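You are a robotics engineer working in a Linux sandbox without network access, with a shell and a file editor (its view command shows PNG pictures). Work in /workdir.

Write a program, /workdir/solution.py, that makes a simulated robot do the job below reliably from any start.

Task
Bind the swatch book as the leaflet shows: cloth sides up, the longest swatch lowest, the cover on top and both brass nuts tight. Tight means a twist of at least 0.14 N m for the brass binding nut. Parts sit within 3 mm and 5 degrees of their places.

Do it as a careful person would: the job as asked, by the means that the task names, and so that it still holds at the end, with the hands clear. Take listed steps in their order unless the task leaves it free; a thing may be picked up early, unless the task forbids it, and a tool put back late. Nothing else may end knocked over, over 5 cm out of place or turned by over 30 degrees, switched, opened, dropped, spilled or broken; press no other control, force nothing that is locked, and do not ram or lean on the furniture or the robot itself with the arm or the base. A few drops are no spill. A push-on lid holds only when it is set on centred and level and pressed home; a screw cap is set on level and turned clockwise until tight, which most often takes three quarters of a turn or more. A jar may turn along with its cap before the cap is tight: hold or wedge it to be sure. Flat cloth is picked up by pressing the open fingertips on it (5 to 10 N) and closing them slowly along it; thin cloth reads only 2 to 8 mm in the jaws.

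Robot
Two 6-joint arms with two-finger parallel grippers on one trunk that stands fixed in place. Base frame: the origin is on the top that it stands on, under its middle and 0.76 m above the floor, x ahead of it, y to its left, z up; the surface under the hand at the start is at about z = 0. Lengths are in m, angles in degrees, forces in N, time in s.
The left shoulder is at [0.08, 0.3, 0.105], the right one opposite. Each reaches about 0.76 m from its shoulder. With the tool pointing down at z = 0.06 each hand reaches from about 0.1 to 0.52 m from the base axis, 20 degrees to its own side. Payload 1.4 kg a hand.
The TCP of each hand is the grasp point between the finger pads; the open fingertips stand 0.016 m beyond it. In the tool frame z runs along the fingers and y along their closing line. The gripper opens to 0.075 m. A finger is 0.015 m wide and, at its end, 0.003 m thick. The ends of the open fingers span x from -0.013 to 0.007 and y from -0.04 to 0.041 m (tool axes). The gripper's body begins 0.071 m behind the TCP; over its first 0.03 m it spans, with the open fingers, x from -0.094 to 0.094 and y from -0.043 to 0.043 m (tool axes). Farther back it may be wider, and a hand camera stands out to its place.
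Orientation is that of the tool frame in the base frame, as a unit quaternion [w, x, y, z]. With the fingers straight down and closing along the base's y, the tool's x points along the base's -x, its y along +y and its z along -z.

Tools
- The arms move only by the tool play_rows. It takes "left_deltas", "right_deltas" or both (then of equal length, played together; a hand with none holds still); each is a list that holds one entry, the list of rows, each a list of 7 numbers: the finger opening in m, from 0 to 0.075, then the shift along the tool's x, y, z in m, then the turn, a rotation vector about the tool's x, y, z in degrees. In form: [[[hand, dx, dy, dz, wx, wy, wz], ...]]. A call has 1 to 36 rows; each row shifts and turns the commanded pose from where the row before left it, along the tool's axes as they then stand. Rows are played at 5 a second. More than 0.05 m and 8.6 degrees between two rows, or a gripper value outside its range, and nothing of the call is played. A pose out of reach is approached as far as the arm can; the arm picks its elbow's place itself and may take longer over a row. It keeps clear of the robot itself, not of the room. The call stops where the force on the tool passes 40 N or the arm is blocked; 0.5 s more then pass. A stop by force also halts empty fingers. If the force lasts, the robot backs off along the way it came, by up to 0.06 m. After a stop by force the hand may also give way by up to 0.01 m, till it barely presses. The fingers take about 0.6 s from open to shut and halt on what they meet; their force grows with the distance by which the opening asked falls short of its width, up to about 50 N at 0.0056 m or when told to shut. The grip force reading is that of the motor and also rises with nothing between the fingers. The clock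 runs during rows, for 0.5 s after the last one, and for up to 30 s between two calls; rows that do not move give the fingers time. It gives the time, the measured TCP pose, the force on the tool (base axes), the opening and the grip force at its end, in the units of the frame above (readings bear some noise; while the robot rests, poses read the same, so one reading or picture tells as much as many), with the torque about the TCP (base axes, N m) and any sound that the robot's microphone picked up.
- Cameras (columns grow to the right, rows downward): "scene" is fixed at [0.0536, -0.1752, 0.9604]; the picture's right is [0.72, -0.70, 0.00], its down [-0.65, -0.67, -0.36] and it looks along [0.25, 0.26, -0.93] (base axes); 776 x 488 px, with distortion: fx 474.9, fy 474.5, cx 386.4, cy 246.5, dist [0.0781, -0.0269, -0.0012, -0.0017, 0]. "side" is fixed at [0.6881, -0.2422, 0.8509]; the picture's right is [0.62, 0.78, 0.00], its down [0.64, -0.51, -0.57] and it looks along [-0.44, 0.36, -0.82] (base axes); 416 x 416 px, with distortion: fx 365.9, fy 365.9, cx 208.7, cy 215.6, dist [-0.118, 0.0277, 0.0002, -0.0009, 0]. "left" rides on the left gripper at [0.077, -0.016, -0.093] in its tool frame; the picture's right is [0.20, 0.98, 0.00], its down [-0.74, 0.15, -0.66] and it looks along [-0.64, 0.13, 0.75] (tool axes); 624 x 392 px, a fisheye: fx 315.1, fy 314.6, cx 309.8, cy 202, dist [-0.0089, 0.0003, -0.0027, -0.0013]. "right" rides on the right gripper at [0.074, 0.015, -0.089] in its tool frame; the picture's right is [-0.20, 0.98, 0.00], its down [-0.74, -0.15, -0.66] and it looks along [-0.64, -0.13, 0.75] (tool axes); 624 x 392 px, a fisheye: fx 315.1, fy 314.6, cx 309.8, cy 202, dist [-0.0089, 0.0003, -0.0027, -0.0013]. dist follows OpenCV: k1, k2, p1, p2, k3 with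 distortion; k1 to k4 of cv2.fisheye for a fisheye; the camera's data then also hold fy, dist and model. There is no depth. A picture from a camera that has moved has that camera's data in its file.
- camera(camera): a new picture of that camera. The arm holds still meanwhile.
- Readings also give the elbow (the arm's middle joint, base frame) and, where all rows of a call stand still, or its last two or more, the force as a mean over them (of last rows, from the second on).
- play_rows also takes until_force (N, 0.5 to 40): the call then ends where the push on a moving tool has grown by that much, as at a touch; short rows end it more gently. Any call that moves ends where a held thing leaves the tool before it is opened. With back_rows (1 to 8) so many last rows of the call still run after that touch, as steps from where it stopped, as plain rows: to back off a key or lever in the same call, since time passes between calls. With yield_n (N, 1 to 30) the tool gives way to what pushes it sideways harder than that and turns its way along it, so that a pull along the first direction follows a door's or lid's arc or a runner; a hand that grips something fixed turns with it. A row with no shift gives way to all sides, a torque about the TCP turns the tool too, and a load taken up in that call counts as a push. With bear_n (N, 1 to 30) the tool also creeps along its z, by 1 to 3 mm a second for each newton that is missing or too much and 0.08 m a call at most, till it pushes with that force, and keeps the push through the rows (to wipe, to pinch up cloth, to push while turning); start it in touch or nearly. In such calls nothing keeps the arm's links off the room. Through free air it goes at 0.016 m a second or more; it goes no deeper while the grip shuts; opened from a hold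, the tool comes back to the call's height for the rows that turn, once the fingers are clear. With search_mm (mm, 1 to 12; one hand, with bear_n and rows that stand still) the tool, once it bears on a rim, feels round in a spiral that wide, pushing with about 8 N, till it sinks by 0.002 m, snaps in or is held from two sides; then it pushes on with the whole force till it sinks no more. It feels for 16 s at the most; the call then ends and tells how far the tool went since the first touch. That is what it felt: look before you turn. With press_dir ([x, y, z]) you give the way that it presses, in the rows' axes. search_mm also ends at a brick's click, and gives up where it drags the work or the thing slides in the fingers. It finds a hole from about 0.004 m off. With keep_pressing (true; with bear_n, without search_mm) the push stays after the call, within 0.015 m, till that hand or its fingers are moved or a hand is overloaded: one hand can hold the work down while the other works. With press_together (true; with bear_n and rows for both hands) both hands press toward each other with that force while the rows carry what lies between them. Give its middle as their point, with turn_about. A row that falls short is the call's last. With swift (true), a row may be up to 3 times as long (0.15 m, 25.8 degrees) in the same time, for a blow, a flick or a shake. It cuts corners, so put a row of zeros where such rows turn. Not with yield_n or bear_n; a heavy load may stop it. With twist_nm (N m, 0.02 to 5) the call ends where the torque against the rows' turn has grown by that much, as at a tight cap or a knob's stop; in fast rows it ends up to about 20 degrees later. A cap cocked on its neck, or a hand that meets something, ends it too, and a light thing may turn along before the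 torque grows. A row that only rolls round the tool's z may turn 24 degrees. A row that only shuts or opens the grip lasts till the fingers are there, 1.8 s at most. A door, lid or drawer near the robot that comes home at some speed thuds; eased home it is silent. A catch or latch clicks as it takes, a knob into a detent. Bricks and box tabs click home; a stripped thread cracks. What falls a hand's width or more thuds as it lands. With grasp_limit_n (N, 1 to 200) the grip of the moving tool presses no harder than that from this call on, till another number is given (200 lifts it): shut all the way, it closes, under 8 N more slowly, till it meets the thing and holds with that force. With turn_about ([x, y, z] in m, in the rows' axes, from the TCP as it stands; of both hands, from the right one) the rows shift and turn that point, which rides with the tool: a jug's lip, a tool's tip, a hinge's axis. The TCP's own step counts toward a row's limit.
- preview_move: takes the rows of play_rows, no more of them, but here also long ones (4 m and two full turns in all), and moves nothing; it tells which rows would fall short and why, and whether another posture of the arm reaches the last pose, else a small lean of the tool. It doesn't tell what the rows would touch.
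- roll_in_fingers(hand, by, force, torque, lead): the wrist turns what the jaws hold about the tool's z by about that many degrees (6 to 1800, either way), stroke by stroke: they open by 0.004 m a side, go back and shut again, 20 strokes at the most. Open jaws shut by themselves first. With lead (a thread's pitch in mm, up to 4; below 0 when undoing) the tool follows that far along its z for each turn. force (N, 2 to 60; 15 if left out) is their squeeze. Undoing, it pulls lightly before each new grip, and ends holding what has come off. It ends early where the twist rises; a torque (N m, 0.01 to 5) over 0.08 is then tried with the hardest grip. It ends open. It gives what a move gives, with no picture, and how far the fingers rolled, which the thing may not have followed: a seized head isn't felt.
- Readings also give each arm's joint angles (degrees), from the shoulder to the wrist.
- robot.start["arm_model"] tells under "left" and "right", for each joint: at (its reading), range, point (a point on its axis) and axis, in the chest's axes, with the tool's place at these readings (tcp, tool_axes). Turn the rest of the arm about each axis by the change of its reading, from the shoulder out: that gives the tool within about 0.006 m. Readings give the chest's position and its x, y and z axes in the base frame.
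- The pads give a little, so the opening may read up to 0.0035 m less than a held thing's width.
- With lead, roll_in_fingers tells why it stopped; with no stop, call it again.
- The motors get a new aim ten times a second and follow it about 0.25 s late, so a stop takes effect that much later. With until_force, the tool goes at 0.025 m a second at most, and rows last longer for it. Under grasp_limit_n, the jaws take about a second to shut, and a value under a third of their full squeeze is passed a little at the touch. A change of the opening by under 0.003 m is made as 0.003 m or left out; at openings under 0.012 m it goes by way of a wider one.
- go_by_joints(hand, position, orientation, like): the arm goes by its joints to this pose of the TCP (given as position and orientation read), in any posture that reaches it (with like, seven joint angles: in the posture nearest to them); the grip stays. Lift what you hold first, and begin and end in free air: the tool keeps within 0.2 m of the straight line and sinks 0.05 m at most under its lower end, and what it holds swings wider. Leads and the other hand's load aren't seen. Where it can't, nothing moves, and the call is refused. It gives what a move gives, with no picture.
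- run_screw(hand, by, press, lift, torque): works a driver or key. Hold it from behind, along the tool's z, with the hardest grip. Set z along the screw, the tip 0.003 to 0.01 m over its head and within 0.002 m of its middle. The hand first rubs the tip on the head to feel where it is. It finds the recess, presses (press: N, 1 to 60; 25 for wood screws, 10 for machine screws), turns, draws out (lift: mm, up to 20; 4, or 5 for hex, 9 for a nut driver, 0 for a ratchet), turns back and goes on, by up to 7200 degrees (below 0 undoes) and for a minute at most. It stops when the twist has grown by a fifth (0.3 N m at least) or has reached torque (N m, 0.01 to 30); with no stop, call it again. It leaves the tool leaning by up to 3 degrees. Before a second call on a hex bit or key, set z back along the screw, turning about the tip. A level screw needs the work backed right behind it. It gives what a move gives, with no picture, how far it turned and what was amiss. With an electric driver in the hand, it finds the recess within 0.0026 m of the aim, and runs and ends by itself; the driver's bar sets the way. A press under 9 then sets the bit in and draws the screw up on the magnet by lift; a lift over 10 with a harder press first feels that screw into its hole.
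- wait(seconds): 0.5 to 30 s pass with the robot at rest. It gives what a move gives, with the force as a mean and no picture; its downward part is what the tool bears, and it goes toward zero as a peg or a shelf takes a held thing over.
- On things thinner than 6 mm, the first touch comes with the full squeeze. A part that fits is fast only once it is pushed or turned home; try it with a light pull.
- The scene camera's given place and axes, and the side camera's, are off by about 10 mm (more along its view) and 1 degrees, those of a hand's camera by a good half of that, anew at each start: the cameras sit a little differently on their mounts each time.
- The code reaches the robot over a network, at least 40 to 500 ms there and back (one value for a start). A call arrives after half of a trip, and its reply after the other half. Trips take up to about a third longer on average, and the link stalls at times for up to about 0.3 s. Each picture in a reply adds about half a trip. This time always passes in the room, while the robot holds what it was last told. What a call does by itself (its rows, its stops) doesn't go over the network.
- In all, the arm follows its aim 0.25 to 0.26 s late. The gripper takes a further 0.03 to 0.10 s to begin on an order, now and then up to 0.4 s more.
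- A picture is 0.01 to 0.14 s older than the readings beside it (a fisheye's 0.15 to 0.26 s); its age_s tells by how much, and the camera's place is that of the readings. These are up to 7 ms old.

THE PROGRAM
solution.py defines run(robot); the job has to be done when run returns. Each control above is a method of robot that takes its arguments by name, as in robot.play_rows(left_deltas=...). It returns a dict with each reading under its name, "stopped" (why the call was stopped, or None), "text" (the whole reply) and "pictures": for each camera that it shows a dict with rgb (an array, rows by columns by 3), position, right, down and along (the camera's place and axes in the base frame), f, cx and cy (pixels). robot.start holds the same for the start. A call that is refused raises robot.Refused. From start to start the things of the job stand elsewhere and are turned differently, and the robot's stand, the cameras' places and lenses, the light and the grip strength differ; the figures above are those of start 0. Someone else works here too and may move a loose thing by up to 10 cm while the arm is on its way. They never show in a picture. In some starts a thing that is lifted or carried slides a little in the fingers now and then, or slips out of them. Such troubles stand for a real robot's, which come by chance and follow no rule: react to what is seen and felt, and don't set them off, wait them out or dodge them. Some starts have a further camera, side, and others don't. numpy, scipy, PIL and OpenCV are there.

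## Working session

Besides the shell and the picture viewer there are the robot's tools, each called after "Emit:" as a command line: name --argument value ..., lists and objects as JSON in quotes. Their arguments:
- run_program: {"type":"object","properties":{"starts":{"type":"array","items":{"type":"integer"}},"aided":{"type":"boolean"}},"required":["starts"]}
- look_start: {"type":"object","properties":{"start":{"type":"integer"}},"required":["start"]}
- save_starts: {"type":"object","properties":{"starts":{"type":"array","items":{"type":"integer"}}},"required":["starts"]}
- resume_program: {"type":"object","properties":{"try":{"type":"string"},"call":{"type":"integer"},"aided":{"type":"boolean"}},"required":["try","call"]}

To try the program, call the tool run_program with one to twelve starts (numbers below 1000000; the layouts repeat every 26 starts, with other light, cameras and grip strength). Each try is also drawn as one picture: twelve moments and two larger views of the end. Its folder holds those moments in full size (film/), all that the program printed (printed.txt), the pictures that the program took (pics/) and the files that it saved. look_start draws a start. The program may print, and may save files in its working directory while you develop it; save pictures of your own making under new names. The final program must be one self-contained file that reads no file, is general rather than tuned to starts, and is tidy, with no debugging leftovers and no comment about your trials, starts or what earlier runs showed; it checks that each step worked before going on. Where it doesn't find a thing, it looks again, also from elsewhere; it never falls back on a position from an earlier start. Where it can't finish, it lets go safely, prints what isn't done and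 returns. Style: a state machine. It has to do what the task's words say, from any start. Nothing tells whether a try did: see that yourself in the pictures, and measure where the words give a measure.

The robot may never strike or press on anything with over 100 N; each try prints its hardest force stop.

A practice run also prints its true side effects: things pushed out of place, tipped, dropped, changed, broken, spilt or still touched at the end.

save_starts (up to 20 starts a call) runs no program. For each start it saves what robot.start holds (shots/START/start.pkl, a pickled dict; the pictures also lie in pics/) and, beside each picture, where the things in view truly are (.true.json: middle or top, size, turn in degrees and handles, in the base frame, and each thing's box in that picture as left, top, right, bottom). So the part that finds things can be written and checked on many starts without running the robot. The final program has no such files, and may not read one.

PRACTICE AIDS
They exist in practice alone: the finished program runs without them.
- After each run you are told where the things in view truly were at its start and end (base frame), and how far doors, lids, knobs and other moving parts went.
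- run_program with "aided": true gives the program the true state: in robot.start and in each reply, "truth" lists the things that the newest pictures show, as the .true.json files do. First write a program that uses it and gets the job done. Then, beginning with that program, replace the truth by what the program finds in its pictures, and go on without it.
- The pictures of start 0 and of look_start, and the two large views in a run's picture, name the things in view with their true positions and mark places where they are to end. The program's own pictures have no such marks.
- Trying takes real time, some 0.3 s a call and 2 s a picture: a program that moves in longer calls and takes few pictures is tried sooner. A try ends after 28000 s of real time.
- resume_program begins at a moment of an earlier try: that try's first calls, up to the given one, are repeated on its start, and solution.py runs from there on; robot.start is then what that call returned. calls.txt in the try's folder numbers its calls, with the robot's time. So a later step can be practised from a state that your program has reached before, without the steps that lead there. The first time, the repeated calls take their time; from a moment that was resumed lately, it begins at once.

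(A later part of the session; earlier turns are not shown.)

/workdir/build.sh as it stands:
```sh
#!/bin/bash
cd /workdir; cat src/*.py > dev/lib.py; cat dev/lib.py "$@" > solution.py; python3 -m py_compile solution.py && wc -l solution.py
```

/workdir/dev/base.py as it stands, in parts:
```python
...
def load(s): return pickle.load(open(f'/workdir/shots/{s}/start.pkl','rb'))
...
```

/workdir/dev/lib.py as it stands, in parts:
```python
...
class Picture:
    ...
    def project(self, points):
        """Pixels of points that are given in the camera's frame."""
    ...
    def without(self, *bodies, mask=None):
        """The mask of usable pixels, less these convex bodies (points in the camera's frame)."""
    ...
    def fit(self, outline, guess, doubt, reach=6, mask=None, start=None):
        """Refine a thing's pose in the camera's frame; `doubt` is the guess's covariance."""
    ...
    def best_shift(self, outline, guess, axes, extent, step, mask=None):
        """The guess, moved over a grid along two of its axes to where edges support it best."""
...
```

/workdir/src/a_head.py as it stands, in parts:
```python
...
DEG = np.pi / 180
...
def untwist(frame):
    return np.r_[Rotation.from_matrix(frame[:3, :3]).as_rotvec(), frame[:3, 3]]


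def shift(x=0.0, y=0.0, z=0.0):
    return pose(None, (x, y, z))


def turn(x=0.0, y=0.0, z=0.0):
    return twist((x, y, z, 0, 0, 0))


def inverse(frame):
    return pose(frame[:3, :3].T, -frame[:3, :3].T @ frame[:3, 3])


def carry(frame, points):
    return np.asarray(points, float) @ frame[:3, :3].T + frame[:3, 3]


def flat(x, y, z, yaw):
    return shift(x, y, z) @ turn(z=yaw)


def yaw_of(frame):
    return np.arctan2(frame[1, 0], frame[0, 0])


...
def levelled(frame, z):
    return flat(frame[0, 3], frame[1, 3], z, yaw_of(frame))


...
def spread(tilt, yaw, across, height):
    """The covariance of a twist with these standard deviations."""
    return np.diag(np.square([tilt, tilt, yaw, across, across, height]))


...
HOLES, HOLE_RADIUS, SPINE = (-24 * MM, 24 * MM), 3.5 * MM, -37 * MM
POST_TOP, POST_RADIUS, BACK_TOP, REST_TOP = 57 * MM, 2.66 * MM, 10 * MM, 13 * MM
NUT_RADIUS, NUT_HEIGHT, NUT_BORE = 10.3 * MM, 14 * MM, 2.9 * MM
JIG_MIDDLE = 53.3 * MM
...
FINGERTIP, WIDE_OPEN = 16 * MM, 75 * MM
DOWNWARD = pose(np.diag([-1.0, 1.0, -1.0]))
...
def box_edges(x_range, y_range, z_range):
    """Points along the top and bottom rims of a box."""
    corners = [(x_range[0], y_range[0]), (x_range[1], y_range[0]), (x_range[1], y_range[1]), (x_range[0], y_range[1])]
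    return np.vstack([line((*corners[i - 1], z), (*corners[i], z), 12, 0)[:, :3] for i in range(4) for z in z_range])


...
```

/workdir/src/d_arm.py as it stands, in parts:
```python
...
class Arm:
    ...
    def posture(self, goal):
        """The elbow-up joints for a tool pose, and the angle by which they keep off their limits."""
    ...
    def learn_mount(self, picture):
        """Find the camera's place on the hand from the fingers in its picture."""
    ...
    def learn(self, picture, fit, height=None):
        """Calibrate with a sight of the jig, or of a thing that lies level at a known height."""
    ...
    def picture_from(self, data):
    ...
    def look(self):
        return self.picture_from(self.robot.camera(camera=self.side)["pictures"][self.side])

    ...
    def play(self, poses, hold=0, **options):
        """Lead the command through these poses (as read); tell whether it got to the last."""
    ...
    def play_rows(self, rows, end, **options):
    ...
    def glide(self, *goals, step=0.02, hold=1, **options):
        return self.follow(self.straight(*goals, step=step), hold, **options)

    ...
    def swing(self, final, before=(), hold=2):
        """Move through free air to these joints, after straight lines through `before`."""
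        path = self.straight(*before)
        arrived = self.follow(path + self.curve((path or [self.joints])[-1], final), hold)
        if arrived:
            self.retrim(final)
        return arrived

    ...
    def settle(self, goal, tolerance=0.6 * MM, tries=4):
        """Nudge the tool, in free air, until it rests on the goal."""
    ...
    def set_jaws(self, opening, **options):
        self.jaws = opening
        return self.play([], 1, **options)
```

View /workdir/v/a.png

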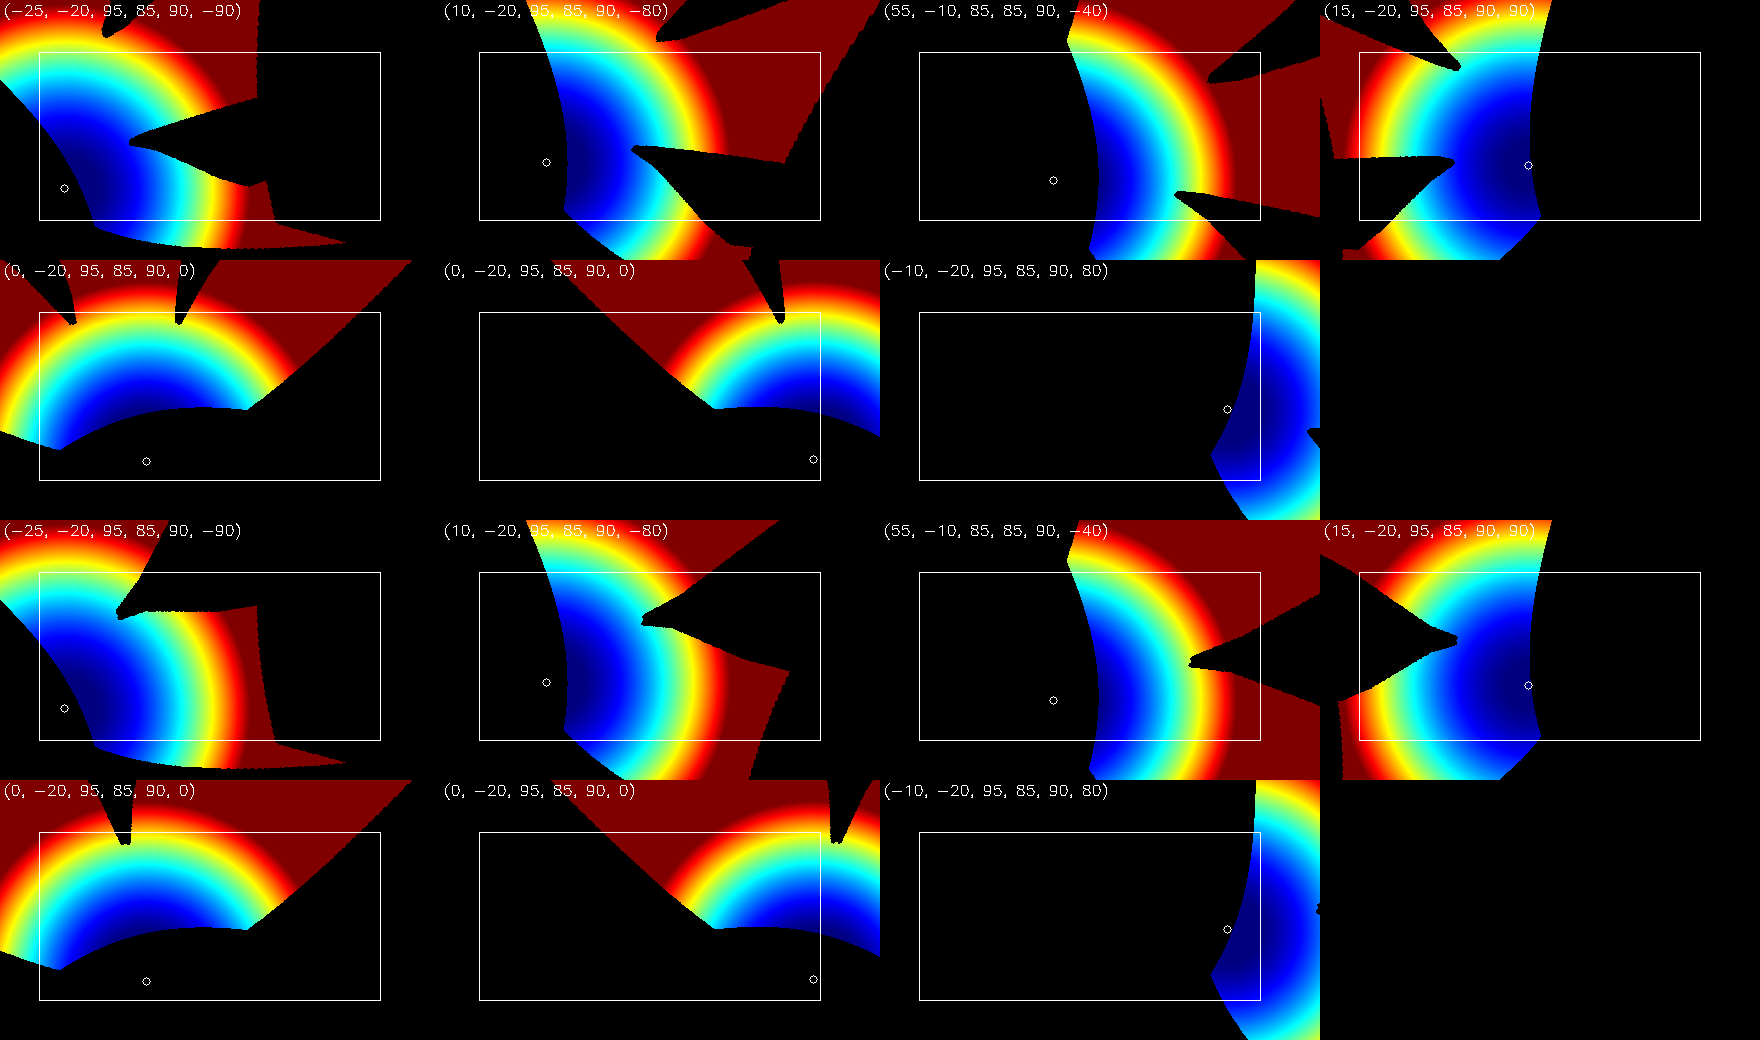

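```bash
cd /workdir; cat > dev/dbg.py <<'E'

import pickle, time, sys
np.set_printoptions(precision=2, suppress=True, linewidth=200)
LOG = open('log.txt', 'w', buffering=1)
def say(*a): print(*a, file=LOG)
def show(T): v = untwist(T); return f"[{v[3]*1e3:.1f} {v[4]*1e3:.1f} {v[5]*1e3:.1f} | {np.degrees(v[0]):.1f} {np.degrees(v[1]):.1f} {np.degrees(v[2]):.1f}]"
def where(T): return f"({T[0,3]*1e3:.1f} {T[1,3]*1e3:.1f} {T[2,3]*1e3:.1f} yaw {np.degrees(yaw_of(T)):.1f} tilt {np.degrees(T[0,2]):.1f} {np.degrees(T[1,2]):.1f})"
def shares(f): return ' '.join(f"{k}:{f.matched[k]}/{f.visible[k]}" for k in f.matched)
def overlay(name, picture, *items, k=2):
    im = cv2.resize(picture.data['rgb'][..., ::-1], None, fx=k, fy=k, interpolation=cv2.INTER_CUBIC)
    for (outline, T), col in zip(items, ((0,255,0),(255,0,255),(255,255,0),(0,0,255))*9):
        X = np.vstack(list(outline(inverse(T)[:3,3]).values()))[:, :3]
        for u in picture.project(carry(T, X)):
            x, y = ((u+.5)*k-.5).round().astype(int); im[max(y,0):max(y+2,0), max(x,0):max(x+2,0)] = col
    cv2.imwrite(name+'.jpg', im)
def extra(r):
    return [x for x in r['text'].split('\n') if not any(x.startswith(k) for k in ('t:','left_','right_','chest','taken','left joints','right joints'))]
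def true_of(robot, key, camera='left'):
    r = robot.camera(camera=camera); return [(x['centre'], x['yaw'], x['tilt']) for x in r.get('truth', []) if key in x['name']]
E
cat > dev/exp_4.py <<'E'
def see_jig(arm, top=BACK_TOP, hide=(), first=False, name=None):
    p = arm.look(); outline = partial(jig_outline, top); guess = inverse(p.eye) @ arm.jig
    mask = p.without(*hide)
    doubt = spread(3*DEG, 3*DEG, 0.02, 0.015) if first else spread(0.5*DEG, 0.5*DEG, 0.002, 0.002)
    start = p.best_shift(outline, guess, np.eye(3)[:2], 0.025, 0.002, mask) if first else None
    f = p.fit(outline, guess, doubt, 14 if first else 5, mask, start)
    say('jig', show(inverse(guess) @ f.in_camera), shares(f))
    arm.learn(p, f)
    if name: overlay(name, p, (outline, f.in_camera))
    return p, f
def run(robot):
    L, R = Arm(robot, 'left'), Arm(robot, 'right')
    for a in (L, R): say('mount', a.learn_mount(a.picture_from(robot.start['pictures'][a.side])))
    shots, truth = [], list(robot.start['truth'])
    def shot(a):
        r = robot.camera(camera=a.side); shots.append((a.side, a.joints, a.opening, r['pictures'][a.side])); truth.extend(r['truth'])
    R.swing(np.radians((0,-20,95,85,90,0))); shot(R)
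    for q in ((-40,-15,90,85,90,-110),(-12,-20,95,85,90,-100),(20,-20,95,85,90,-70),(55,-10,85,85,90,-40),(68,8,67,85,90,-25)):
        ok = L.swing(np.radians(q)); say(q, ok, np.degrees(L.joints), L.reply['t'], extra(L.reply)); shot(L)
    pickle.dump((robot.start, shots, truth), open('shots.pkl', 'wb'))
    back = [x for x in truth if 'book back' in x['name']][0]
    L.first_jig = flat(0.28, back['centre'][1]+JIG_MIDDLE, 0, -90*DEG)
    go = lambda T, **k: L.swing(L.posture(T)[0], **k)
    for i,(x, y, z, yaw) in enumerate(((0.0,0,0.13,0), (0.0,0.03,0.1,40))):
        go(L.jig @ flat(x, y, z, yaw*DEG) @ DOWNWARD); see_jig(L, first=True)
    nuts = [x['centre'] for x in truth if 'binding nut' in x['name']]
    c = min(nuts, key=lambda c: abs(np.hypot(c[0]-.06, c[1]-.3) - .3))
    N = flat(c[0], c[1], NUT_HEIGHT, np.arctan2(c[1]-.3, c[0]-.06))
    grip = shift(0, 0, FINGERTIP-0.011) @ DOWNWARD
    L.jaws = 0.04
    go(shift(z=0.06) @ N @ grip)
    for h in (0.018, None):
        p = L.look(); guess = inverse(p.eye) @ N
        f = p.fit(nut_outline, guess, spread(0.5*DEG, 0.01, 0.008, 0.003), 5, None, p.best_shift(nut_outline, guess, np.eye(3)[:2], 0.012, 0.001))
        say('nut', where(p.eye @ f.in_camera), shares(f)); N = levelled(p.eye @ f.in_camera, NUT_HEIGHT)
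        if h: L.glide(shift(z=h) @ N @ grip, hold=2)
    L.glide(P := N @ grip, step=0.005); say('at grip', show(inverse(P) @ L.tool), L.force)
    L.set_jaws(0.0, grasp_limit_n=30); say('closed', L.opening, L.reply['left_grip_force'], extra(L.reply), L.reply['t'])
    def held(guess, name=None):
        p = L.look(); f = p.fit(nut_outline, inverse(L.mount) @ guess, spread(2*DEG, 0.01, 0.003, 0.002), 6)
        H = L.mount @ f.in_camera; say('held', show(grip @ H), shares(f))
        if name: overlay(name, p, (nut_outline, f.in_camera), (partial(jig_outline, BACK_TOP), inverse(p.eye) @ L.jig), k=3)
        return H, p, f
    H, _, _ = held(inverse(grip))
    post = L.jig @ shift(HOLES[0]); bearing = np.arctan2(post[1,3]-.3, post[0,3]-.06)
    top = lambda x, y, z, yaw=bearing+70*DEG: flat(*(L.jig @ shift(HOLES[0]))[:2,3], POST_TOP + NUT_HEIGHT + z, yaw) @ shift(x, y) @ inverse(H)
    go(top(-0.03, 0, 0.015), before=[shift(z=0.075) @ L.tool]); H, _, _ = held(H, 'o_held')
    see_jig(L, hide=[carry(inverse(L.mount) @ H, box_edges((-.011,.011),(-.011,.011),(-.014,0)))], name='o_side')
    for k in range(4):
        L.glide(top(0, 0, 0.008), top(0, 0, 0.003), step=0.005); a = show(inverse(top(0,0,0.003)) @ L.tool); t = L.reply['t']
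        L.settle(top(0, 0, 0.003)); b = show(inverse(top(0,0,0.003)) @ L.tool); t = L.reply['t'] - t
        L.glide(top(0, 0, 0.001), step=0.001); say('hover', a, b, f'{t:.1f}', show(inverse(top(0,0,0.001)) @ L.tool), np.degrees(L.trim))
        if k < 3: L.glide(top(0.01*(k-1), 0.01, 0.008))
    H, p, f = held(H, 'o_hover')
    L.glide(top(0, 0, -0.003), step=0.001); say('down', show(inverse(L.jig) @ L.tool @ H), L.force, extra(L.reply), L.reply['t'])
    L.play([], 3, bear_n=5, search_mm=3); L.command = L.read_tool; say('search', show(inverse(L.jig) @ L.tool @ H), L.force, extra(L.reply), L.reply['t'])
    H, p, f = held(H, 'o_in'); say(true_of(robot, 'binding nut'))
    for i in range(5):
        n = 6
        L.play_rows([[0, 0,0,0, 0,0,24]]*n, L.command @ turn(z=24*n*DEG), twist_nm=0.2)
        say('turned', show(inverse(L.jig) @ L.tool), L.force, L.reply['left_wrist_torque'], np.degrees(L.joints[5]), extra(L.reply), L.reply['t'], true_of(robot, 'binding nut'))
        if L.reply['stopped']: break
        L.play_rows([[0.034, 0,0,0, 0,0,0]] + [[0.034, 0,0,0, 0,0,-24]]*n + [[0.0]*7], L.command @ turn(z=-24*n*DEG))
        say('back', show(inverse(L.jig) @ L.tool), L.force, L.opening, L.reply['left_grip_force'], np.degrees(L.joints[5]), extra(L.reply), L.reply['t'])
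    L.set_jaws(0.04); L.glide(shift(z=0.04) @ L.tool); see_jig(L, name='o_end')
E
sed -i 's/NUT_RADIUS, NUT_HEIGHT, NUT_BORE = 10.3/NUT_RADIUS, NUT_HEIGHT, NUT_BORE = 10.45/' src/a_head.py; ./build.sh dev/dbg.py dev/exp_4.py
```

```text
651 solution.py
```

Emit:
run_program --starts '[3,10,12,16,19,25]' --aided true

```text
start 3: the program ran to its end; ended at 126 s after 73 calls; force stops 0; side effects: none; picture: runs/009_start3/film.png
truly, at the start (base frame, m): blue canvas swatch middle [0.363, -0.087, 0.015], turned -83.0 degrees; beige canvas swatch middle [0.16, 0.461, 0.015], turned -106.0 degrees; green canvas swatch middle [0.405, 0.392, 0.015], turned -106.0 degrees; yellow canvas swatch middle [0.194, -0.109, 0.015], turned -83.0 degrees; red canvas swatch middle [0.242, 0.438, 0.015], turned -106.0 degrees; grey canvas swatch middle [0.447, -0.076, 0.015], turned -83.0 degrees; teal canvas swatch middle [0.279, -0.098, 0.015], turned -83.0 degrees; orange canvas swatch middle [0.323, 0.415, 0.015], turned -106.0 degrees; swatch book cover middle [0.393, 0.087, 0.015], turned -102.0 degrees; brass binding nut middle [0.383, 0.191, 0.007], turned 160.0 degrees; brass binding nut middle [0.475, 0.279, 0.007], turned 2.0 degrees; rain hood middle [0.36, -0.3, 0.016], turned 0.0 degrees; cover pole middle [0.38, -0.45, 0.099], turned 0.0 degrees; knurled hood nut middle [0.5, -0.39, 0.012], turned 0.0 degrees; cracked louver middle [0.23, -0.31, 0.017], turned 0.0 degrees; swatch rest middle [0.282, 0.427, 0.007], turned -106.0 degrees
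truly, at the end (base frame, m): blue canvas swatch middle [0.363, -0.087, 0.015], turned -83.0 degrees; beige canvas swatch middle [0.16, 0.461, 0.015], turned -106.0 degrees; green canvas swatch middle [0.405, 0.392, 0.015], turned -106.0 degrees; yellow canvas swatch middle [0.194, -0.109, 0.015], turned -83.0 degrees; red canvas swatch middle [0.242, 0.438, 0.015], turned -106.0 degrees; grey canvas swatch middle [0.447, -0.076, 0.015], turned -83.0 degrees; teal canvas swatch middle [0.279, -0.098, 0.015], turned -83.0 degrees; orange canvas swatch middle [0.323, 0.415, 0.015], turned -106.0 degrees; swatch book cover middle [0.393, 0.087, 0.015], turned -102.0 degrees; brass binding nut middle [0.279, 0.238, 0.058], turned -111.0 degrees; brass binding nut middle [0.475, 0.279, 0.007], turned 2.0 degrees; swatch book back middle [0.279, 0.161, 0.031], turned -90.0 degrees; swatch rest middle [0.282, 0.427, 0.007], turned -106.0 degrees; swatch rest middle [0.393, 0.087, 0.007], turned -102.0 degrees; cracked louver middle [0.23, -0.31, 0.017], turned 0.0 degrees; rain hood middle [0.36, -0.3, 0.016], turned 0.0 degrees

start 10: the program ran to its end; ended at 112 s after 68 calls; force stops 0; side effects: none; picture: runs/009_start10/film.png
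truly, at the start (base frame, m): blue canvas swatch middle [0.268, -0.085, 0.015], turned -75.0 degrees; beige canvas swatch middle [0.226, 0.397, 0.015], turned -97.0 degrees; green canvas swatch middle [0.479, 0.366, 0.015], turned -97.0 degrees; yellow canvas swatch middle [0.103, -0.129, 0.015], turned -75.0 degrees; red canvas swatch middle [0.31, 0.386, 0.015], turned -97.0 degrees; grey canvas swatch middle [0.35, -0.064, 0.015], turned -75.0 degrees; teal canvas swatch middle [0.185, -0.107, 0.015], turned -75.0 degrees; orange canvas swatch middle [0.394, 0.376, 0.015], turned -97.0 degrees; swatch book cover middle [0.404, 0.183, 0.015], turned -85.0 degrees; brass binding nut middle [0.483, 0.199, 0.007], turned 106.0 degrees; brass binding nut middle [0.352, 0.061, 0.007], turned 39.0 degrees; rain hood middle [0.36, -0.3, 0.016], turned 0.0 degrees; swatch rest middle [0.352, 0.381, 0.007], turned -97.0 degrees; swatch rest middle [0.404, 0.183, 0.007], turned -85.0 degrees; cover pole middle [0.38, -0.45, 0.099], turned 0.0 degrees; knurled hood nut middle [0.5, -0.39, 0.012], turned 0.0 degrees
truly, at the end (base frame, m): blue canvas swatch middle [0.268, -0.085, 0.015], turned -75.0 degrees; beige canvas swatch middle [0.226, 0.397, 0.015], turned -97.0 degrees; green canvas swatch middle [0.479, 0.366, 0.015], turned -97.0 degrees; yellow canvas swatch middle [0.103, -0.129, 0.015], turned -75.0 degrees; red canvas swatch middle [0.31, 0.386, 0.015], turned -97.0 degrees; grey canvas swatch middle [0.35, -0.064, 0.015], turned -75.0 degrees; teal canvas swatch middle [0.185, -0.107, 0.015], turned -75.0 degrees; orange canvas swatch middle [0.394, 0.376, 0.015], turned -97.0 degrees; swatch book cover middle [0.404, 0.183, 0.015], turned -85.0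 degrees; brass binding nut middle [0.483, 0.199, 0.007], turned 106.0 degrees; brass binding nut middle [0.279, 0.237, 0.058], turned -123.0 degrees; swatch book back middle [0.279, 0.16, 0.031], turned -90.0 degrees; swatch rest middle [0.404, 0.183, 0.007], turned -85.0 degrees; swatch rest middle [0.352, 0.381, 0.007], turned -97.0 degrees; cracked louver middle [0.23, -0.31, 0.017], turned 0.0 degrees; rain hood middle [0.36, -0.3, 0.016], turned 0.0 degrees

start 12: the program ran to its end; ended at 129 s after 64 calls; force stops 0; side effects: none; picture: runs/009_start12/film.png
truly, at the start (base frame, m): blue canvas swatch middle [0.357, -0.204, 0.015], turned -72.0 degrees; beige canvas swatch middle [0.17, 0.284, 0.015], turned -85.0 degrees; green canvas swatch middle [0.424, 0.308, 0.015], turned -85.0 degrees; yellow canvas swatch middle [0.195, -0.257, 0.015], turned -72.0 degrees; red canvas swatch middle [0.254, 0.292, 0.015], turned -85.0 degrees; grey canvas swatch middle [0.438, -0.178, 0.015], turned -72.0 degrees; teal canvas swatch middle [0.276, -0.231, 0.015], turned -72.0 degrees; orange canvas swatch middle [0.339, 0.3, 0.015], turned -85.0 degrees; swatch book cover middle [0.422, -0.015, 0.015], turned -73.0 degrees; brass binding nut middle [0.419, 0.177, 0.007], turned 111.0 degrees; brass binding nut middle [0.169, 0.009, 0.007], turned -117.0 degrees; swatch rest middle [0.296, 0.296, 0.007], turned -85.0 degrees; rain hood middle [0.36, -0.4, 0.016], turned 0.0 degrees; swatch rest middle [0.316, -0.218, 0.007], turned -72.0 degrees; cracked louver middle [0.23, -0.41, 0.017], turned 0.0 degrees; knurled hood nut middle [0.5, -0.49, 0.012], turned 0.0 degrees
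truly, at the end (base frame, m): blue canvas swatch middle [0.357, -0.204, 0.015], turned -72.0 degrees; beige canvas swatch middle [0.17, 0.284, 0.015], turned -85.0 degrees; green canvas swatch middle [0.424, 0.308, 0.015], turned -85.0 degrees; yellow canvas swatch middle [0.195, -0.257, 0.015], turned -72.0 degrees; red canvas swatch middle [0.254, 0.292, 0.015], turned -85.0 degrees; grey canvas swatch middle [0.438, -0.178, 0.015], turned -72.0 degrees; teal canvas swatch middle [0.276, -0.231, 0.015], turned -72.0 degrees; orange canvas swatch middle [0.339, 0.3, 0.015], turned -85.0 degrees; swatch book cover middle [0.422, -0.015, 0.015], turned -73.0 degrees; brass binding nut middle [0.419, 0.177, 0.007], turned 111.0 degrees; brass binding nut middle [0.279, 0.136, 0.059], turned -124.0 degrees; swatch book back middle [0.279, 0.059, 0.031], turned -90.0 degrees; swatch rest middle [0.296, 0.296, 0.007], turned -85.0 degrees; swatch rest middle [0.422, -0.015, 0.007], turned -73.0 degrees; cracked louver middle [0.23, -0.41, 0.017], turned 0.0 degrees; swatch rest middle [0.316, -0.218, 0.007], turned -72.0 degrees

start 16: the program ran to its end; ended at 100 s after 63 calls; force stops 0; side effects: none; picture: runs/009_start16/film.png
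truly, at the start (base frame, m): blue canvas swatch middle [0.31, -0.121, 0.015], turned -96.0 degrees; beige canvas swatch middle [0.194, 0.419, 0.015], turned -88.0 degrees; green canvas swatch middle [0.448, 0.43, 0.015], turned -88.0 degrees; yellow canvas swatch middle [0.142, -0.102, 0.015], turned -96.0 degrees; red canvas swatch middle [0.278, 0.423, 0.015], turned -88.0 degrees; grey canvas swatch middle [0.395, -0.13, 0.015], turned -96.0 degrees; teal canvas swatch middle [0.226, -0.111, 0.015], turned -96.0 degrees; orange canvas swatch middle [0.363, 0.426, 0.015], turned -88.0 degrees; swatch book cover middle [0.416, 0.153, 0.015], turned -98.0 degrees; brass binding nut middle [0.481, 0.295, 0.007], turned -115.0 degrees; brass binding nut middle [0.346, 0.328, 0.007], turned -157.0 degrees; rain hood middle [0.36, -0.3, 0.016], turned 0.0 degrees; cover pole middle [0.38, -0.45, 0.099], turned 0.0 degrees; knurled hood nut middle [0.5, -0.39, 0.012], turned 0.0 degrees; cracked louver middle [0.23, -0.31, 0.017], turned 0.0 degrees; swatch rest middle [0.268, -0.116, 0.007], turned -96.0 degrees
truly, at the end (base frame, m): blue canvas swatch middle [0.31, -0.121, 0.015], turned -96.0 degrees; beige canvas swatch middle [0.194, 0.419, 0.015], turned -88.0 degrees; green canvas swatch middle [0.448, 0.43, 0.015], turned -88.0 degrees; yellow canvas swatch middle [0.142, -0.102, 0.015], turned -96.0 degrees; red canvas swatch middle [0.278, 0.423, 0.015], turned -88.0 degrees; grey canvas swatch middle [0.395, -0.13, 0.015], turned -96.0 degrees; teal canvas swatch middle [0.226, -0.111, 0.015], turned -96.0 degrees; orange canvas swatch middle [0.363, 0.426, 0.015], turned -88.0 degrees; swatch book cover middle [0.416, 0.153, 0.015], turned -98.0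 degrees; brass binding nut middle [0.481, 0.295, 0.007], turned -115.0 degrees; brass binding nut middle [0.28, 0.238, 0.058], turned -105.0 degrees; swatch book back middle [0.279, 0.161, 0.031], turned -90.0 degrees; swatch rest middle [0.416, 0.153, 0.007], turned -98.0 degrees; swatch rest middle [0.32, 0.424, 0.007], turned -88.0 degrees; cracked louver middle [0.23, -0.31, 0.017], turned 0.0 degrees; rain hood middle [0.36, -0.3, 0.016], turned 0.0 degrees

start 19: the program ran to its end; ended at 129 s after 64 calls; force stops 0; side effects: none; picture: runs/009_start19/film.png
truly, at the start (base frame, m): blue canvas swatch middle [0.295, -0.103, 0.015], turned -78.0 degrees; beige canvas swatch middle [0.218, 0.37, 0.015], turned -68.0 degrees; green canvas swatch middle [0.454, 0.466, 0.015], turned -68.0 degrees; yellow canvas swatch middle [0.129, -0.137, 0.015], turned -78.0 degrees; red canvas swatch middle [0.297, 0.402, 0.015], turned -68.0 degrees; grey canvas swatch middle [0.379, -0.086, 0.015], turned -78.0 degrees; teal canvas swatch middle [0.212, -0.12, 0.015], turned -78.0 degrees; orange canvas swatch middle [0.375, 0.434, 0.015], turned -68.0 degrees; swatch book cover middle [0.389, 0.176, 0.015], turned -99.0 degrees; brass binding nut middle [0.486, 0.16, 0.007], turned -177.0 degrees; brass binding nut middle [0.337, 0.015, 0.007], turned -176.0 degrees; rain hood middle [0.36, -0.3, 0.016], turned 0.0 degrees; swatch rest middle [0.389, 0.176, 0.007], turned -99.0 degrees; cover pole middle [0.38, -0.45, 0.099], turned 0.0 degrees; swatch rest middle [0.335, 0.418, 0.007], turned -68.0 degrees; knurled hood nut middle [0.5, -0.39, 0.012], turned 0.0 degrees
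truly, at the end (base frame, m): blue canvas swatch middle [0.295, -0.103, 0.015], turned -78.0 degrees; beige canvas swatch middle [0.218, 0.37, 0.015], turned -68.0 degrees; green canvas swatch middle [0.454, 0.466, 0.015], turned -68.0 degrees; yellow canvas swatch middle [0.129, -0.137, 0.015], turned -78.0 degrees; red canvas swatch middle [0.297, 0.402, 0.015], turned -68.0 degrees; grey canvas swatch middle [0.379, -0.086, 0.015], turned -78.0 degrees; teal canvas swatch middle [0.212, -0.12, 0.015], turned -78.0 degrees; orange canvas swatch middle [0.375, 0.434, 0.015], turned -68.0 degrees; swatch book cover middle [0.389, 0.176, 0.015], turned -99.0 degrees; brass binding nut middle [0.486, 0.16, 0.007], turned -177.0 degrees; brass binding nut middle [0.279, 0.236, 0.058], turned -68.0 degrees; swatch book back middle [0.279, 0.159, 0.031], turned -90.0 degrees; swatch rest middle [0.389, 0.176, 0.007], turned -99.0 degrees; swatch rest middle [0.335, 0.418, 0.007], turned -68.0 degrees; cracked louver middle [0.23, -0.31, 0.017], turned 0.0 degrees; rain hood middle [0.36, -0.3, 0.016], turned 0.0 degrees

start 25: the program ran to its end; ended at 107 s after 68 calls; force stops 0; side effects: none; picture: runs/009_start25/film.png
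truly, at the start (base frame, m): blue canvas swatch middle [0.36, -0.219, 0.015], turned -91.0 degrees; beige canvas swatch middle [0.209, 0.238, 0.015], turned -70.0 degrees; green canvas swatch middle [0.448, 0.326, 0.015], turned -70.0 degrees; yellow canvas swatch middle [0.19, -0.218, 0.015], turned -91.0 degrees; red canvas swatch middle [0.288, 0.268, 0.015], turned -70.0 degrees; grey canvas swatch middle [0.445, -0.22, 0.015], turned -91.0 degrees; teal canvas swatch middle [0.275, -0.218, 0.015], turned -91.0 degrees; orange canvas swatch middle [0.368, 0.297, 0.015], turned -70.0 degrees; swatch book cover middle [0.393, -0.035, 0.015], turned -94.0 degrees; brass binding nut middle [0.391, 0.158, 0.007], turned 124.0 degrees; brass binding nut middle [0.36, 0.087, 0.007], turned 88.0 degrees; swatch rest middle [0.328, 0.282, 0.007], turned -70.0 degrees; swatch rest middle [0.317, -0.219, 0.007], turned -91.0 degrees; swatch rest middle [0.393, -0.035, 0.007], turned -94.0 degrees; rain hood middle [0.36, -0.45, 0.016], turned 0.0 degrees; swatch book back middle [0.28, 0.01, 0.031], turned -90.0 degrees
truly, at the end (base frame, m): blue canvas swatch middle [0.36, -0.219, 0.015], turned -91.0 degrees; beige canvas swatch middle [0.209, 0.238, 0.015], turned -70.0 degrees; green canvas swatch middle [0.448, 0.326, 0.015], turned -70.0 degrees; yellow canvas swatch middle [0.19, -0.218, 0.015], turned -91.0 degrees; red canvas swatch middle [0.288, 0.268, 0.015], turned -70.0 degrees; grey canvas swatch middle [0.445, -0.22, 0.015], turned -91.0 degrees; teal canvas swatch middle [0.275, -0.218, 0.015], turned -91.0 degrees; orange canvas swatch middle [0.368, 0.297, 0.015], turned -70.0 degrees; swatch book cover middle [0.393, -0.035, 0.015], turned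 -94.0 degrees; brass binding nut middle [0.281, 0.088, 0.058], turned -178.0 degrees; brass binding nut middle [0.36, 0.087, 0.007], turned 88.0 degrees; swatch book back middle [0.281, 0.011, 0.031], turned -90.0 degrees; swatch rest middle [0.393, -0.035, 0.007], turned -94.0 degrees; swatch rest middle [0.328, 0.282, 0.007], turned -70.0 degrees; swatch rest middle [0.317, -0.219, 0.007], turned -91.0 degrees; cracked louver middle [0.23, -0.46, 0.017], turned 0.0 degrees
```

```bash
cd /workdir; cat runs/009_start3/log.txt | cut -c1-250; for s in 10 12 16 19 25; do echo == $s; grep -E "^(hover|down|search|\[)" runs/009_start$s/log.txt | cut -c1-200;  grep turned runs/009_start$s/log.txt | tail -2| cut -c1-200; done
```

```text
mount True
mount True
(-40, -15, 90, 85, 90, -110) True [ -39.89  -14.97   90.07   85.08   90.37 -109.78] 8.4 []
(-12, -20, 95, 85, 90, -100) True [ -11.99  -20.13   95.01   84.93   89.67 -100.28] 11.0 []
(20, -20, 95, 85, 90, -70) True [ 19.92 -20.11  95.05  85.02  89.89 -70.14] 13.6 []
(55, -10, 85, 85, 90, -40) True [ 55.04  -9.87  85.1   84.9   90.04 -40.16] 16.5 []
(68, 8, 67, 85, 90, -25) True [ 68.07   7.86  67.25  84.83  90.01 -24.89] 18.9 []
jig [-4.6 -3.3 -2.2 | -0.7 0.7 2.4] inner:108/112 outer:105/106 post 0:28/32 post 1:28/32
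jig [1.1 0.6 -0.9 | 0.2 0.4 0.2] inner:88/88 outer:77/81 post 0:27/32 post 1:30/32
nut (380.9 190.8 13.8 yaw -18.6 tilt 0.0 0.0) rim:48/48 bore:19/20 sides:6/10
nut (381.0 188.9 13.5 yaw -18.6 tilt -0.0 0.0) rim:48/48 bore:16/20 sides:4/10
at grip [-1.8 -0.9 -0.5 | 0.1 -0.1 -0.1] [-1.  -0.2  1.7]
closed 0.02 29.1 [] 33.9
held [-0.1 -0.0 0.6 | 0.5 -1.0 -0.0] rim:26/26 bore:20/20 sides:0/0
held [0.1 -0.1 0.2 | 0.6 -0.3 0.0] rim:26/26 bore:13/20 sides:0/0
jig [-0.3 -0.2 -0.3 | -0.4 0.2 0.1] inner:51/52 outer:54/54 post 0:0/0 post 1:31/32
hover [0.3 -0.8 0.5 | 0.1 -0.1 0.0] [0.4 0.2 0.2 | 0.1 0.1 0.0] 4.5 [-0.1 0.2 0.6 | -0.2 0.0 0.0] [ 0.06  0.03 -0.22  0.1  -0.01  0.14]
hover [-0.3 -1.3 -0.4 | 0.2 -0.3 -0.1] [0.4 -0.1 0.1 | -0.0 0.1 0.1] 3.4 [-0.6 -0.0 -1.0 | 0.0 0.0 0.1] [ 0.07 -0.   -0.23  0.07 -0.02  0.03]
hover [-0.6 -0.6 -0.6 | 0.1 -0.1 0.0] [-0.3 -0.3 -0.4 | 0.1 -0.1 0.0] 2.2 [-0.5 0.2 -0.7 | 0.1 -0.1 0.0] [ 0.07  0.01 -0.12  0.04 -0.05  0.05]
hover [-0.2 1.1 -0.4 | 0.2 -0.1 0.0] [0.2 1.4 0.4 | -0.3 0.2 -0.2] 4.5 [-0.0 0.1 0.1 | -0.1 -0.0 0.1] [ 0.12 -0.09 -0.16  0.03 -0.04  0.02]
held [0.1 -0.1 0.2 | 0.7 -0.3 0.0] rim:24/26 bore:14/20 sides:0/0
down [-24.2 0.8 69.1 | 0.0 -0.2 143.7] [ 0.3 -1.   1.5] [] 73.3
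search [-25.0 1.2 62.7 | -1.5 -2.7 143.3] [0.72 0.02 7.52] ['the left tool went since the first touch: [0.0002, 0.0004, -0.0016]'] 91.0
held [2.6 0.0 -1.2 | 1.5 1.9 0.0] rim:24/26 bore:10/20 sides:0/0
[([0.28, 0.238, 0.06], -125.0, 0), ([0.475, 0.279, 0.007], 2.0, 0)]
turned [-24.7 0.9 66.8 | -0.4 177.4 1.3] [ 1.3 -1.6  9.5] [-0.15, 0.04, 0.08] -63.37069302709505 [] 94.0 [([0.281, 0.238, 0.059], 92.0, 0), ([0.475, 0.279, 0.007], 2.0, 0)]
back [-28.6 1.8 57.3 | -169.7 55.7 -1.2] [-0.8 -0.2  0.3] 0.0193 28.9 60.18378453150997 [] 97.8
turned [-21.3 -0.3 57.4 | -0.6 176.5 0.1] [ 4.1 -3.3  3.5] [-0.02, -0.02, 0.09] -63.2857141772641 [] 100.1 [([0.279, 0.239, 0.059], -47.0, 1), ([0.475, 0.279, 0.007], 2.0, 0)]
back [-29.1 1.8 56.8 | -169.7 55.5 -0.8] [-0.7 -0.6  0.5] 0.0191 29.0 60.356415553473035 [] 104.2
turned [-20.9 -0.3 56.8 | -0.6 176.8 -0.4] [-1.1  0.1  0.9] [-0.15, 0.05, 0.06] -63.09464818517913 [] 106.9 [([0.279, 0.239, 0.059], 169.0, 2), ([0.475, 0.279, 0.007], 2.0, 0)]
back [-28.5 2.0 56.7 | -169.7 55.5 -1.0] [ 2.9 -1.1 -0.2] 0.0196 28.8 60.33747800821302 [] 110.7
turned [-21.7 0.3 56.6 | -0.9 176.9 0.2] [-2.5 -0.8 -0.1] [-0.02, 0.09, 0.08] -62.93428625164684 [] 113.0 [([0.28, 0.239, 0.058], 26.0, 1), ([0.475, 0.279, 0.007], 2.0, 0)]
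back [-29.3 2.0 57.0 | -169.6 55.7 -0.8] [-3.7 -0.6  0.5] 0.0198 29.5 60.16469227135368 [] 116.7
turned [-20.4 -0.5 57.3 | -0.1 176.3 -0.2] [-3.7 -0.5  1.4] [-0.1, -0.04, 0.11] -63.52193664483656 [] 119.4 [([0.279, 0.239, 0.058], -111.0, 1), ([0.475, 0.279, 0.007], 2.0, 0)]
back [-29.0 0.9 58.0 | -169.6 55.9 -0.9] [-1.4 -1.2  0. ] 0.0194 29.6 60.09364372385312 [] 123.2
jig [0.0 -0.5 -0.5 | 0.3 -0.1 -0.3] inner:39/49 outer:44/49 post 0:9/32 post 1:27/32
== 10
hover [-1.4 0.4 0.4 | 0.1 -0.1 0.2] [-0.1 -0.1 0.5 | -0.1 -0.1 0.1] 2.0 [-1.1 0.0 -0.6 | 0.0 -0.0 -0.1] [-0.08  0.02 -0.06  0.07 -0.05  0.06]
hover [-0.6 -0.2 -0.6 | 0.1 -0.1 -0.1] [0.3 0.0 0.2 | 0.1 0.1 0.0] 1.9 [0.5 -0.2 0.0 | 0.1 0.0 0.0] [-0.04  0.01 -0.03  0.07  0.03  0.11]
hover [-0.6 0.3 0.1 | 0.1 -0.1 -0.1] [-0.6 0.2 -0.1 | 0.0 -0.0 -0.1] 2.2 [0.2 0.4 -0.4 | 0.0 -0.0 -0.1] [ 0.02  0.03 -0.04  0.01  0.    0.1 ]
hover [-0.5 -0.3 -0.3 | 0.2 -0.1 -0.1] [-0.0 0.4 0.1 | 0.0 -0.0 -0.2] 2.0 [-0.1 -1.1 -0.3 | 0.2 -0.1 0.1] [-0.01  0.13 -0.17  0.06 -0.02 -0.04]
down [-24.9 -0.0 67.8 | -0.0 0.4 143.0] [ 5.3 -1.9  1.9] [] 62.8
search [-25.8 0.7 62.8 | -2.8 -1.9 143.7] [-0.16  0.04  7.79] ['the left tool went since the first touch: [0.0002, 0.0, -0.0019]'] 80.1
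[([0.483, 0.199, 0.007], 106.0, 0), ([0.281, 0.237, 0.06], 130.0, 0)]
turned [-28.7 0.6 57.3 | 0.2 177.2 -0.1] [ 2.9 -2.5  4.4] [-0.12, -0.03, 0.08] -64.35584578043446 [] 100.0 [([0.483, 0.199, 0.007], 106.0, 0), ([0.281, 0.249, 0.06], -19.0, 12)]
turned [-27.9 0.1 57.8 | 0.4 176.7 -0.6] [-0.1 -2.7  3.6] [-0.08, -0.1, 0.05] -64.68041161695578 [] 106.4 [([0.483, 0.199, 0.007], 106.0, 0), ([0.28, 0.247, 0.06], -139.0, 10)]
== 12
hover [1.4 -0.5 0.4 | -0.1 -0.3 -0.3] [-0.6 -0.9 -0.4 | 0.1 0.1 -0.2] 5.3 [0.0 -0.3 -0.3 | 0.1 -0.0 0.0] [ 0.16 -0.04 -0.01  0.06  0.01  0.14]
hover [0.4 0.2 -0.3 | -0.0 0.0 0.2] [0.4 0.2 -0.3 | -0.0 0.0 0.2] 0.0 [0.6 -0.2 -1.5 | 0.1 0.1 0.1] [ 0.16 -0.04 -0.01  0.06  0.01  0.14]
hover [0.2 -0.2 0.0 | 0.2 -0.2 0.0] [0.2 -0.2 0.0 | 0.2 -0.2 0.0] 0.0 [-0.6 -0.4 0.4 | 0.2 -0.2 -0.1] [ 0.16 -0.04 -0.01  0.06  0.01  0.14]
hover [-0.3 -0.4 -0.4 | 0.2 -0.3 0.0] [-0.3 -0.4 -0.4 | 0.2 -0.3 0.0] 0.0 [0.4 0.2 -0.8 | 0.0 -0.1 0.0] [ 0.16 -0.04 -0.01  0.06  0.01  0.14]
down [-23.6 0.2 69.1 | 0.1 -0.1 121.9] [-0.2  0.   1.1] [] 73.3
search [-27.3 -0.4 63.4 | -3.7 -1.8 122.5] [-0.5   0.1   7.65] ['the left tool went since the first touch: [0.0005, 0.0012, -0.001]'] 91.0
[([0.419, 0.177, 0.007], 111.0, 0), ([0.281, 0.138, 0.06], -13.0, 1)]
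turned [-36.3 15.6 59.9 | 33.8 176.3 5.2] [ 5.9 -3.5  3.3] [-0.03, 0.14, 0.09] -69.86659515954122 [] 113.8 [([0.419, 0.177, 0.007], 111.0, 0), ([0.275, 0.136, 0.061], -135.0, 4)]
turned [-34.9 16.5 59.3 | 33.9 175.8 5.6] [ 4.3 -4.3  1.1] [-0.01, 0.04, 0.1] -70.02559596960617 [] 120.5 [([0.419, 0.177, 0.007], 111.0, 0), ([0.277, 0.137, 0.06], -131.0, 2)]
== 16
hover [0.3 -0.0 0.8 | 0.2 -0.0 0.0] [0.3 -0.0 0.8 | 0.2 -0.0 0.0] 0.0 [-0.2 -0.1 0.1 | 0.2 -0.0 0.0] [-0.15 -0.03  0.17 -0.29  0.08  0.01]
hover [-0.2 0.3 0.4 | 0.2 -0.0 -0.3] [-0.2 0.3 0.4 | 0.2 -0.0 -0.3] 0.0 [-0.6 -0.8 0.2 | 0.3 -0.1 -0.1] [-0.15 -0.03  0.17 -0.29  0.08  0.01]
hover [-1.0 -0.1 0.2 | 0.3 -0.1 -0.5] [-0.1 0.3 0.5 | 0.1 0.0 -0.1] 0.9 [-0.8 -0.6 0.3 | 0.2 -0.2 -0.1] [-0.1   0.    0.09 -0.22  0.1   0.03]
hover [-1.4 -1.1 0.3 | 0.4 -0.2 -0.1] [0.4 -0.1 0.6 | 0.2 -0.0 -0.1] 1.9 [-0.2 0.2 0.3 | 0.1 -0.1 -0.2] [-0.05  0.05 -0.    0.04  0.14  0.04]
down [-24.0 0.0 68.1 | -0.2 0.4 142.6] [2.1 0.  0.2] [] 53.2
search [-25.6 1.3 62.3 | -0.3 -0.9 142.7] [-0.91  0.69  7.65] ['the left tool went since the first touch: [0.0002, -0.0001, -0.0022]'] 70.7
[([0.481, 0.295, 0.007], -115.0, 0), ([0.281, 0.237, 0.06], -112.0, 0)]
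turned [-24.9 0.9 59.8 | -0.5 -178.3 -2.0] [ 3.7 -3.6  2.6] [0.06, 0.06, 0.03] -57.74576158254976 [] 89.7 [([0.481, 0.295, 0.007], -115.0, 0), ([0.281, 0.238, 0.058], 37.0, 0)]
turned [-25.1 1.4 59.7 | -0.9 -178.5 -1.7] [-4.4  0.8  1.8] [-0.15, -0.01, 0.1] -58.22097326463433 [] 95.0 [([0.481, 0.295, 0.007], -115.0, 0), ([0.282, 0.238, 0.058], -105.0, 1)]
== 19
hover [1.2 -0.8 0.8 | -0.0 0.1 -0.0] [-0.0 0.2 0.6 | -0.2 -0.1 -0.1] 1.3 [0.1 -1.2 -0.5 | 0.1 0.1 0.1] [-0.01  0.26 -0.1  -0.12 -0.06  0.02]
hover [0.6 -1.3 0.7 | 0.1 -0.1 0.1] [0.2 -0.2 0.3 | -0.1 -0.0 -0.0] 3.8 [0.7 -0.1 0.7 | -0.1 -0.0 -0.0] [-0.16  0.14 -0.07 -0.07 -0.08 -0.17]
hover [-0.4 -0.2 0.4 | 0.1 -0.1 -0.0] [-0.4 -0.2 0.4 | 0.1 -0.1 -0.0] 0.0 [0.5 0.2 0.5 | -0.1 -0.0 -0.0] [-0.16  0.14 -0.07 -0.07 -0.08 -0.17]
hover [-0.3 -0.2 0.9 | 0.0 0.0 -0.0] [-0.3 -0.2 0.9 | 0.0 0.0 -0.0] 0.0 [0.1 0.1 0.2 | 0.0 0.0 -0.0] [-0.16  0.14 -0.07 -0.07 -0.08 -0.17]
down [-24.2 0.7 68.4 | -0.3 -0.1 143.3] [0.1 0.1 1.1] [] 72.7
search [-25.1 0.6 62.8 | -2.3 -1.2 143.8] [-0.58  0.14  7.7 ] ['the left tool went since the first touch: [0.0001, -0.0001, -0.0016]'] 90.3
[([0.486, 0.16, 0.007], -177.0, 0), ([0.281, 0.237, 0.06], -80.0, 0)]
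turned [-25.2 -1.7 55.6 | 0.2 177.3 0.4] [ 2.1 -3.2  4. ] [-0.14, -0.02, 0.12] -67.89118916305858 [] 114.3 [([0.486, 0.16, 0.007], -177.0, 0), ([0.279, 0.245, 0.06], 71.0, 9)]
turned [-23.9 -1.5 56.3 | 0.9 177.0 0.6] [ 0.6 -3.2  3.8] [-0.14, -0.02, 0.07] -68.22308659116737 [] 121.4 [([0.486, 0.16, 0.007], -177.0, 0), ([0.279, 0.244, 0.059], -71.0, 7)]
== 25
hover [0.7 -0.1 0.7 | 0.2 0.1 -0.1] [0.4 -0.1 -0.3 | 0.1 0.1 0.3] 2.0 [0.1 -0.2 -0.2 | 0.1 -0.0 0.0] [-0.13 -0.23  0.16 -0.12 -0.03  0.04]
hover [-0.3 0.4 -0.6 | 0.2 -0.1 -0.3] [-0.1 -0.2 -0.2 | 0.1 -0.0 0.0] 2.9 [0.1 -0.3 0.7 | 0.1 -0.1 0.0] [-0.06 -0.21  0.15 -0.14  0.    0.09]
hover [0.2 -0.8 1.3 | -0.0 0.1 0.0] [-0.1 -0.0 1.0 | -0.2 0.1 -0.1] 1.0 [0.2 -0.3 1.1 | 0.0 -0.2 0.0] [-0.05 -0.31  0.17 -0.15  0.02  0.08]
hover [-1.1 0.2 -0.9 | 0.3 -0.2 -0.1] [-0.3 -0.0 -0.6 | 0.1 -0.0 0.0] 2.0 [-0.1 0.2 0.9 | 0.1 -0.0 0.0] [-0.02 -0.22  0.15 -0.22  0.05  0.13]
down [-24.2 0.2 66.9 | -0.2 -0.1 115.6] [ 1.6 -2.2  0.1] [] 59.3
search [-24.1 1.2 64.5 | -1.3 -1.1 116.0] [-0.2   0.54  7.37] ['the left tool went since the first touch: [0.0001, -0.0001, -0.001]'] 76.8
[([0.281, 0.088, 0.06], 174.0, 0), ([0.36, 0.087, 0.007], 88.0, 0)]
turned [-24.2 -0.4 55.6 | 42.8 174.4 1.0] [ 4.9 -6.2  2.5] [0.15, 0.1, 0.07] -65.62929770444471 [] 95.5 [([0.281, 0.088, 0.058], -37.0, 0), ([0.36, 0.087, 0.007], 88.0, 0)]
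turned [-24.3 -0.0 55.1 | 42.6 174.7 0.7] [ 2.6 -3.   1.4] [-0.04, 0.01, 0.08] -65.46683935198136 [] 101.3 [([0.281, 0.088, 0.058], -179.0, 0), ([0.36, 0.087, 0.007], 88.0, 0)]
```

```bash
cd /workdir; python3 - <<'E'
import pickle,cv2,numpy as np
rows=[]
for s in (3,10,12,19,25):
    st,shots,tr=pickle.load(open(f'/workdir/runs/009_start{s}/shots.pkl','rb'))
    rows.append(np.hstack([cv2.resize(x[3]['rgb'],(390,245),interpolation=cv2.INTER_AREA) for x in shots[1:]]))
cv2.imwrite('/workdir/v/a.png',np.vstack(rows)[...,::-1])
E
```

```text
(no output)
```

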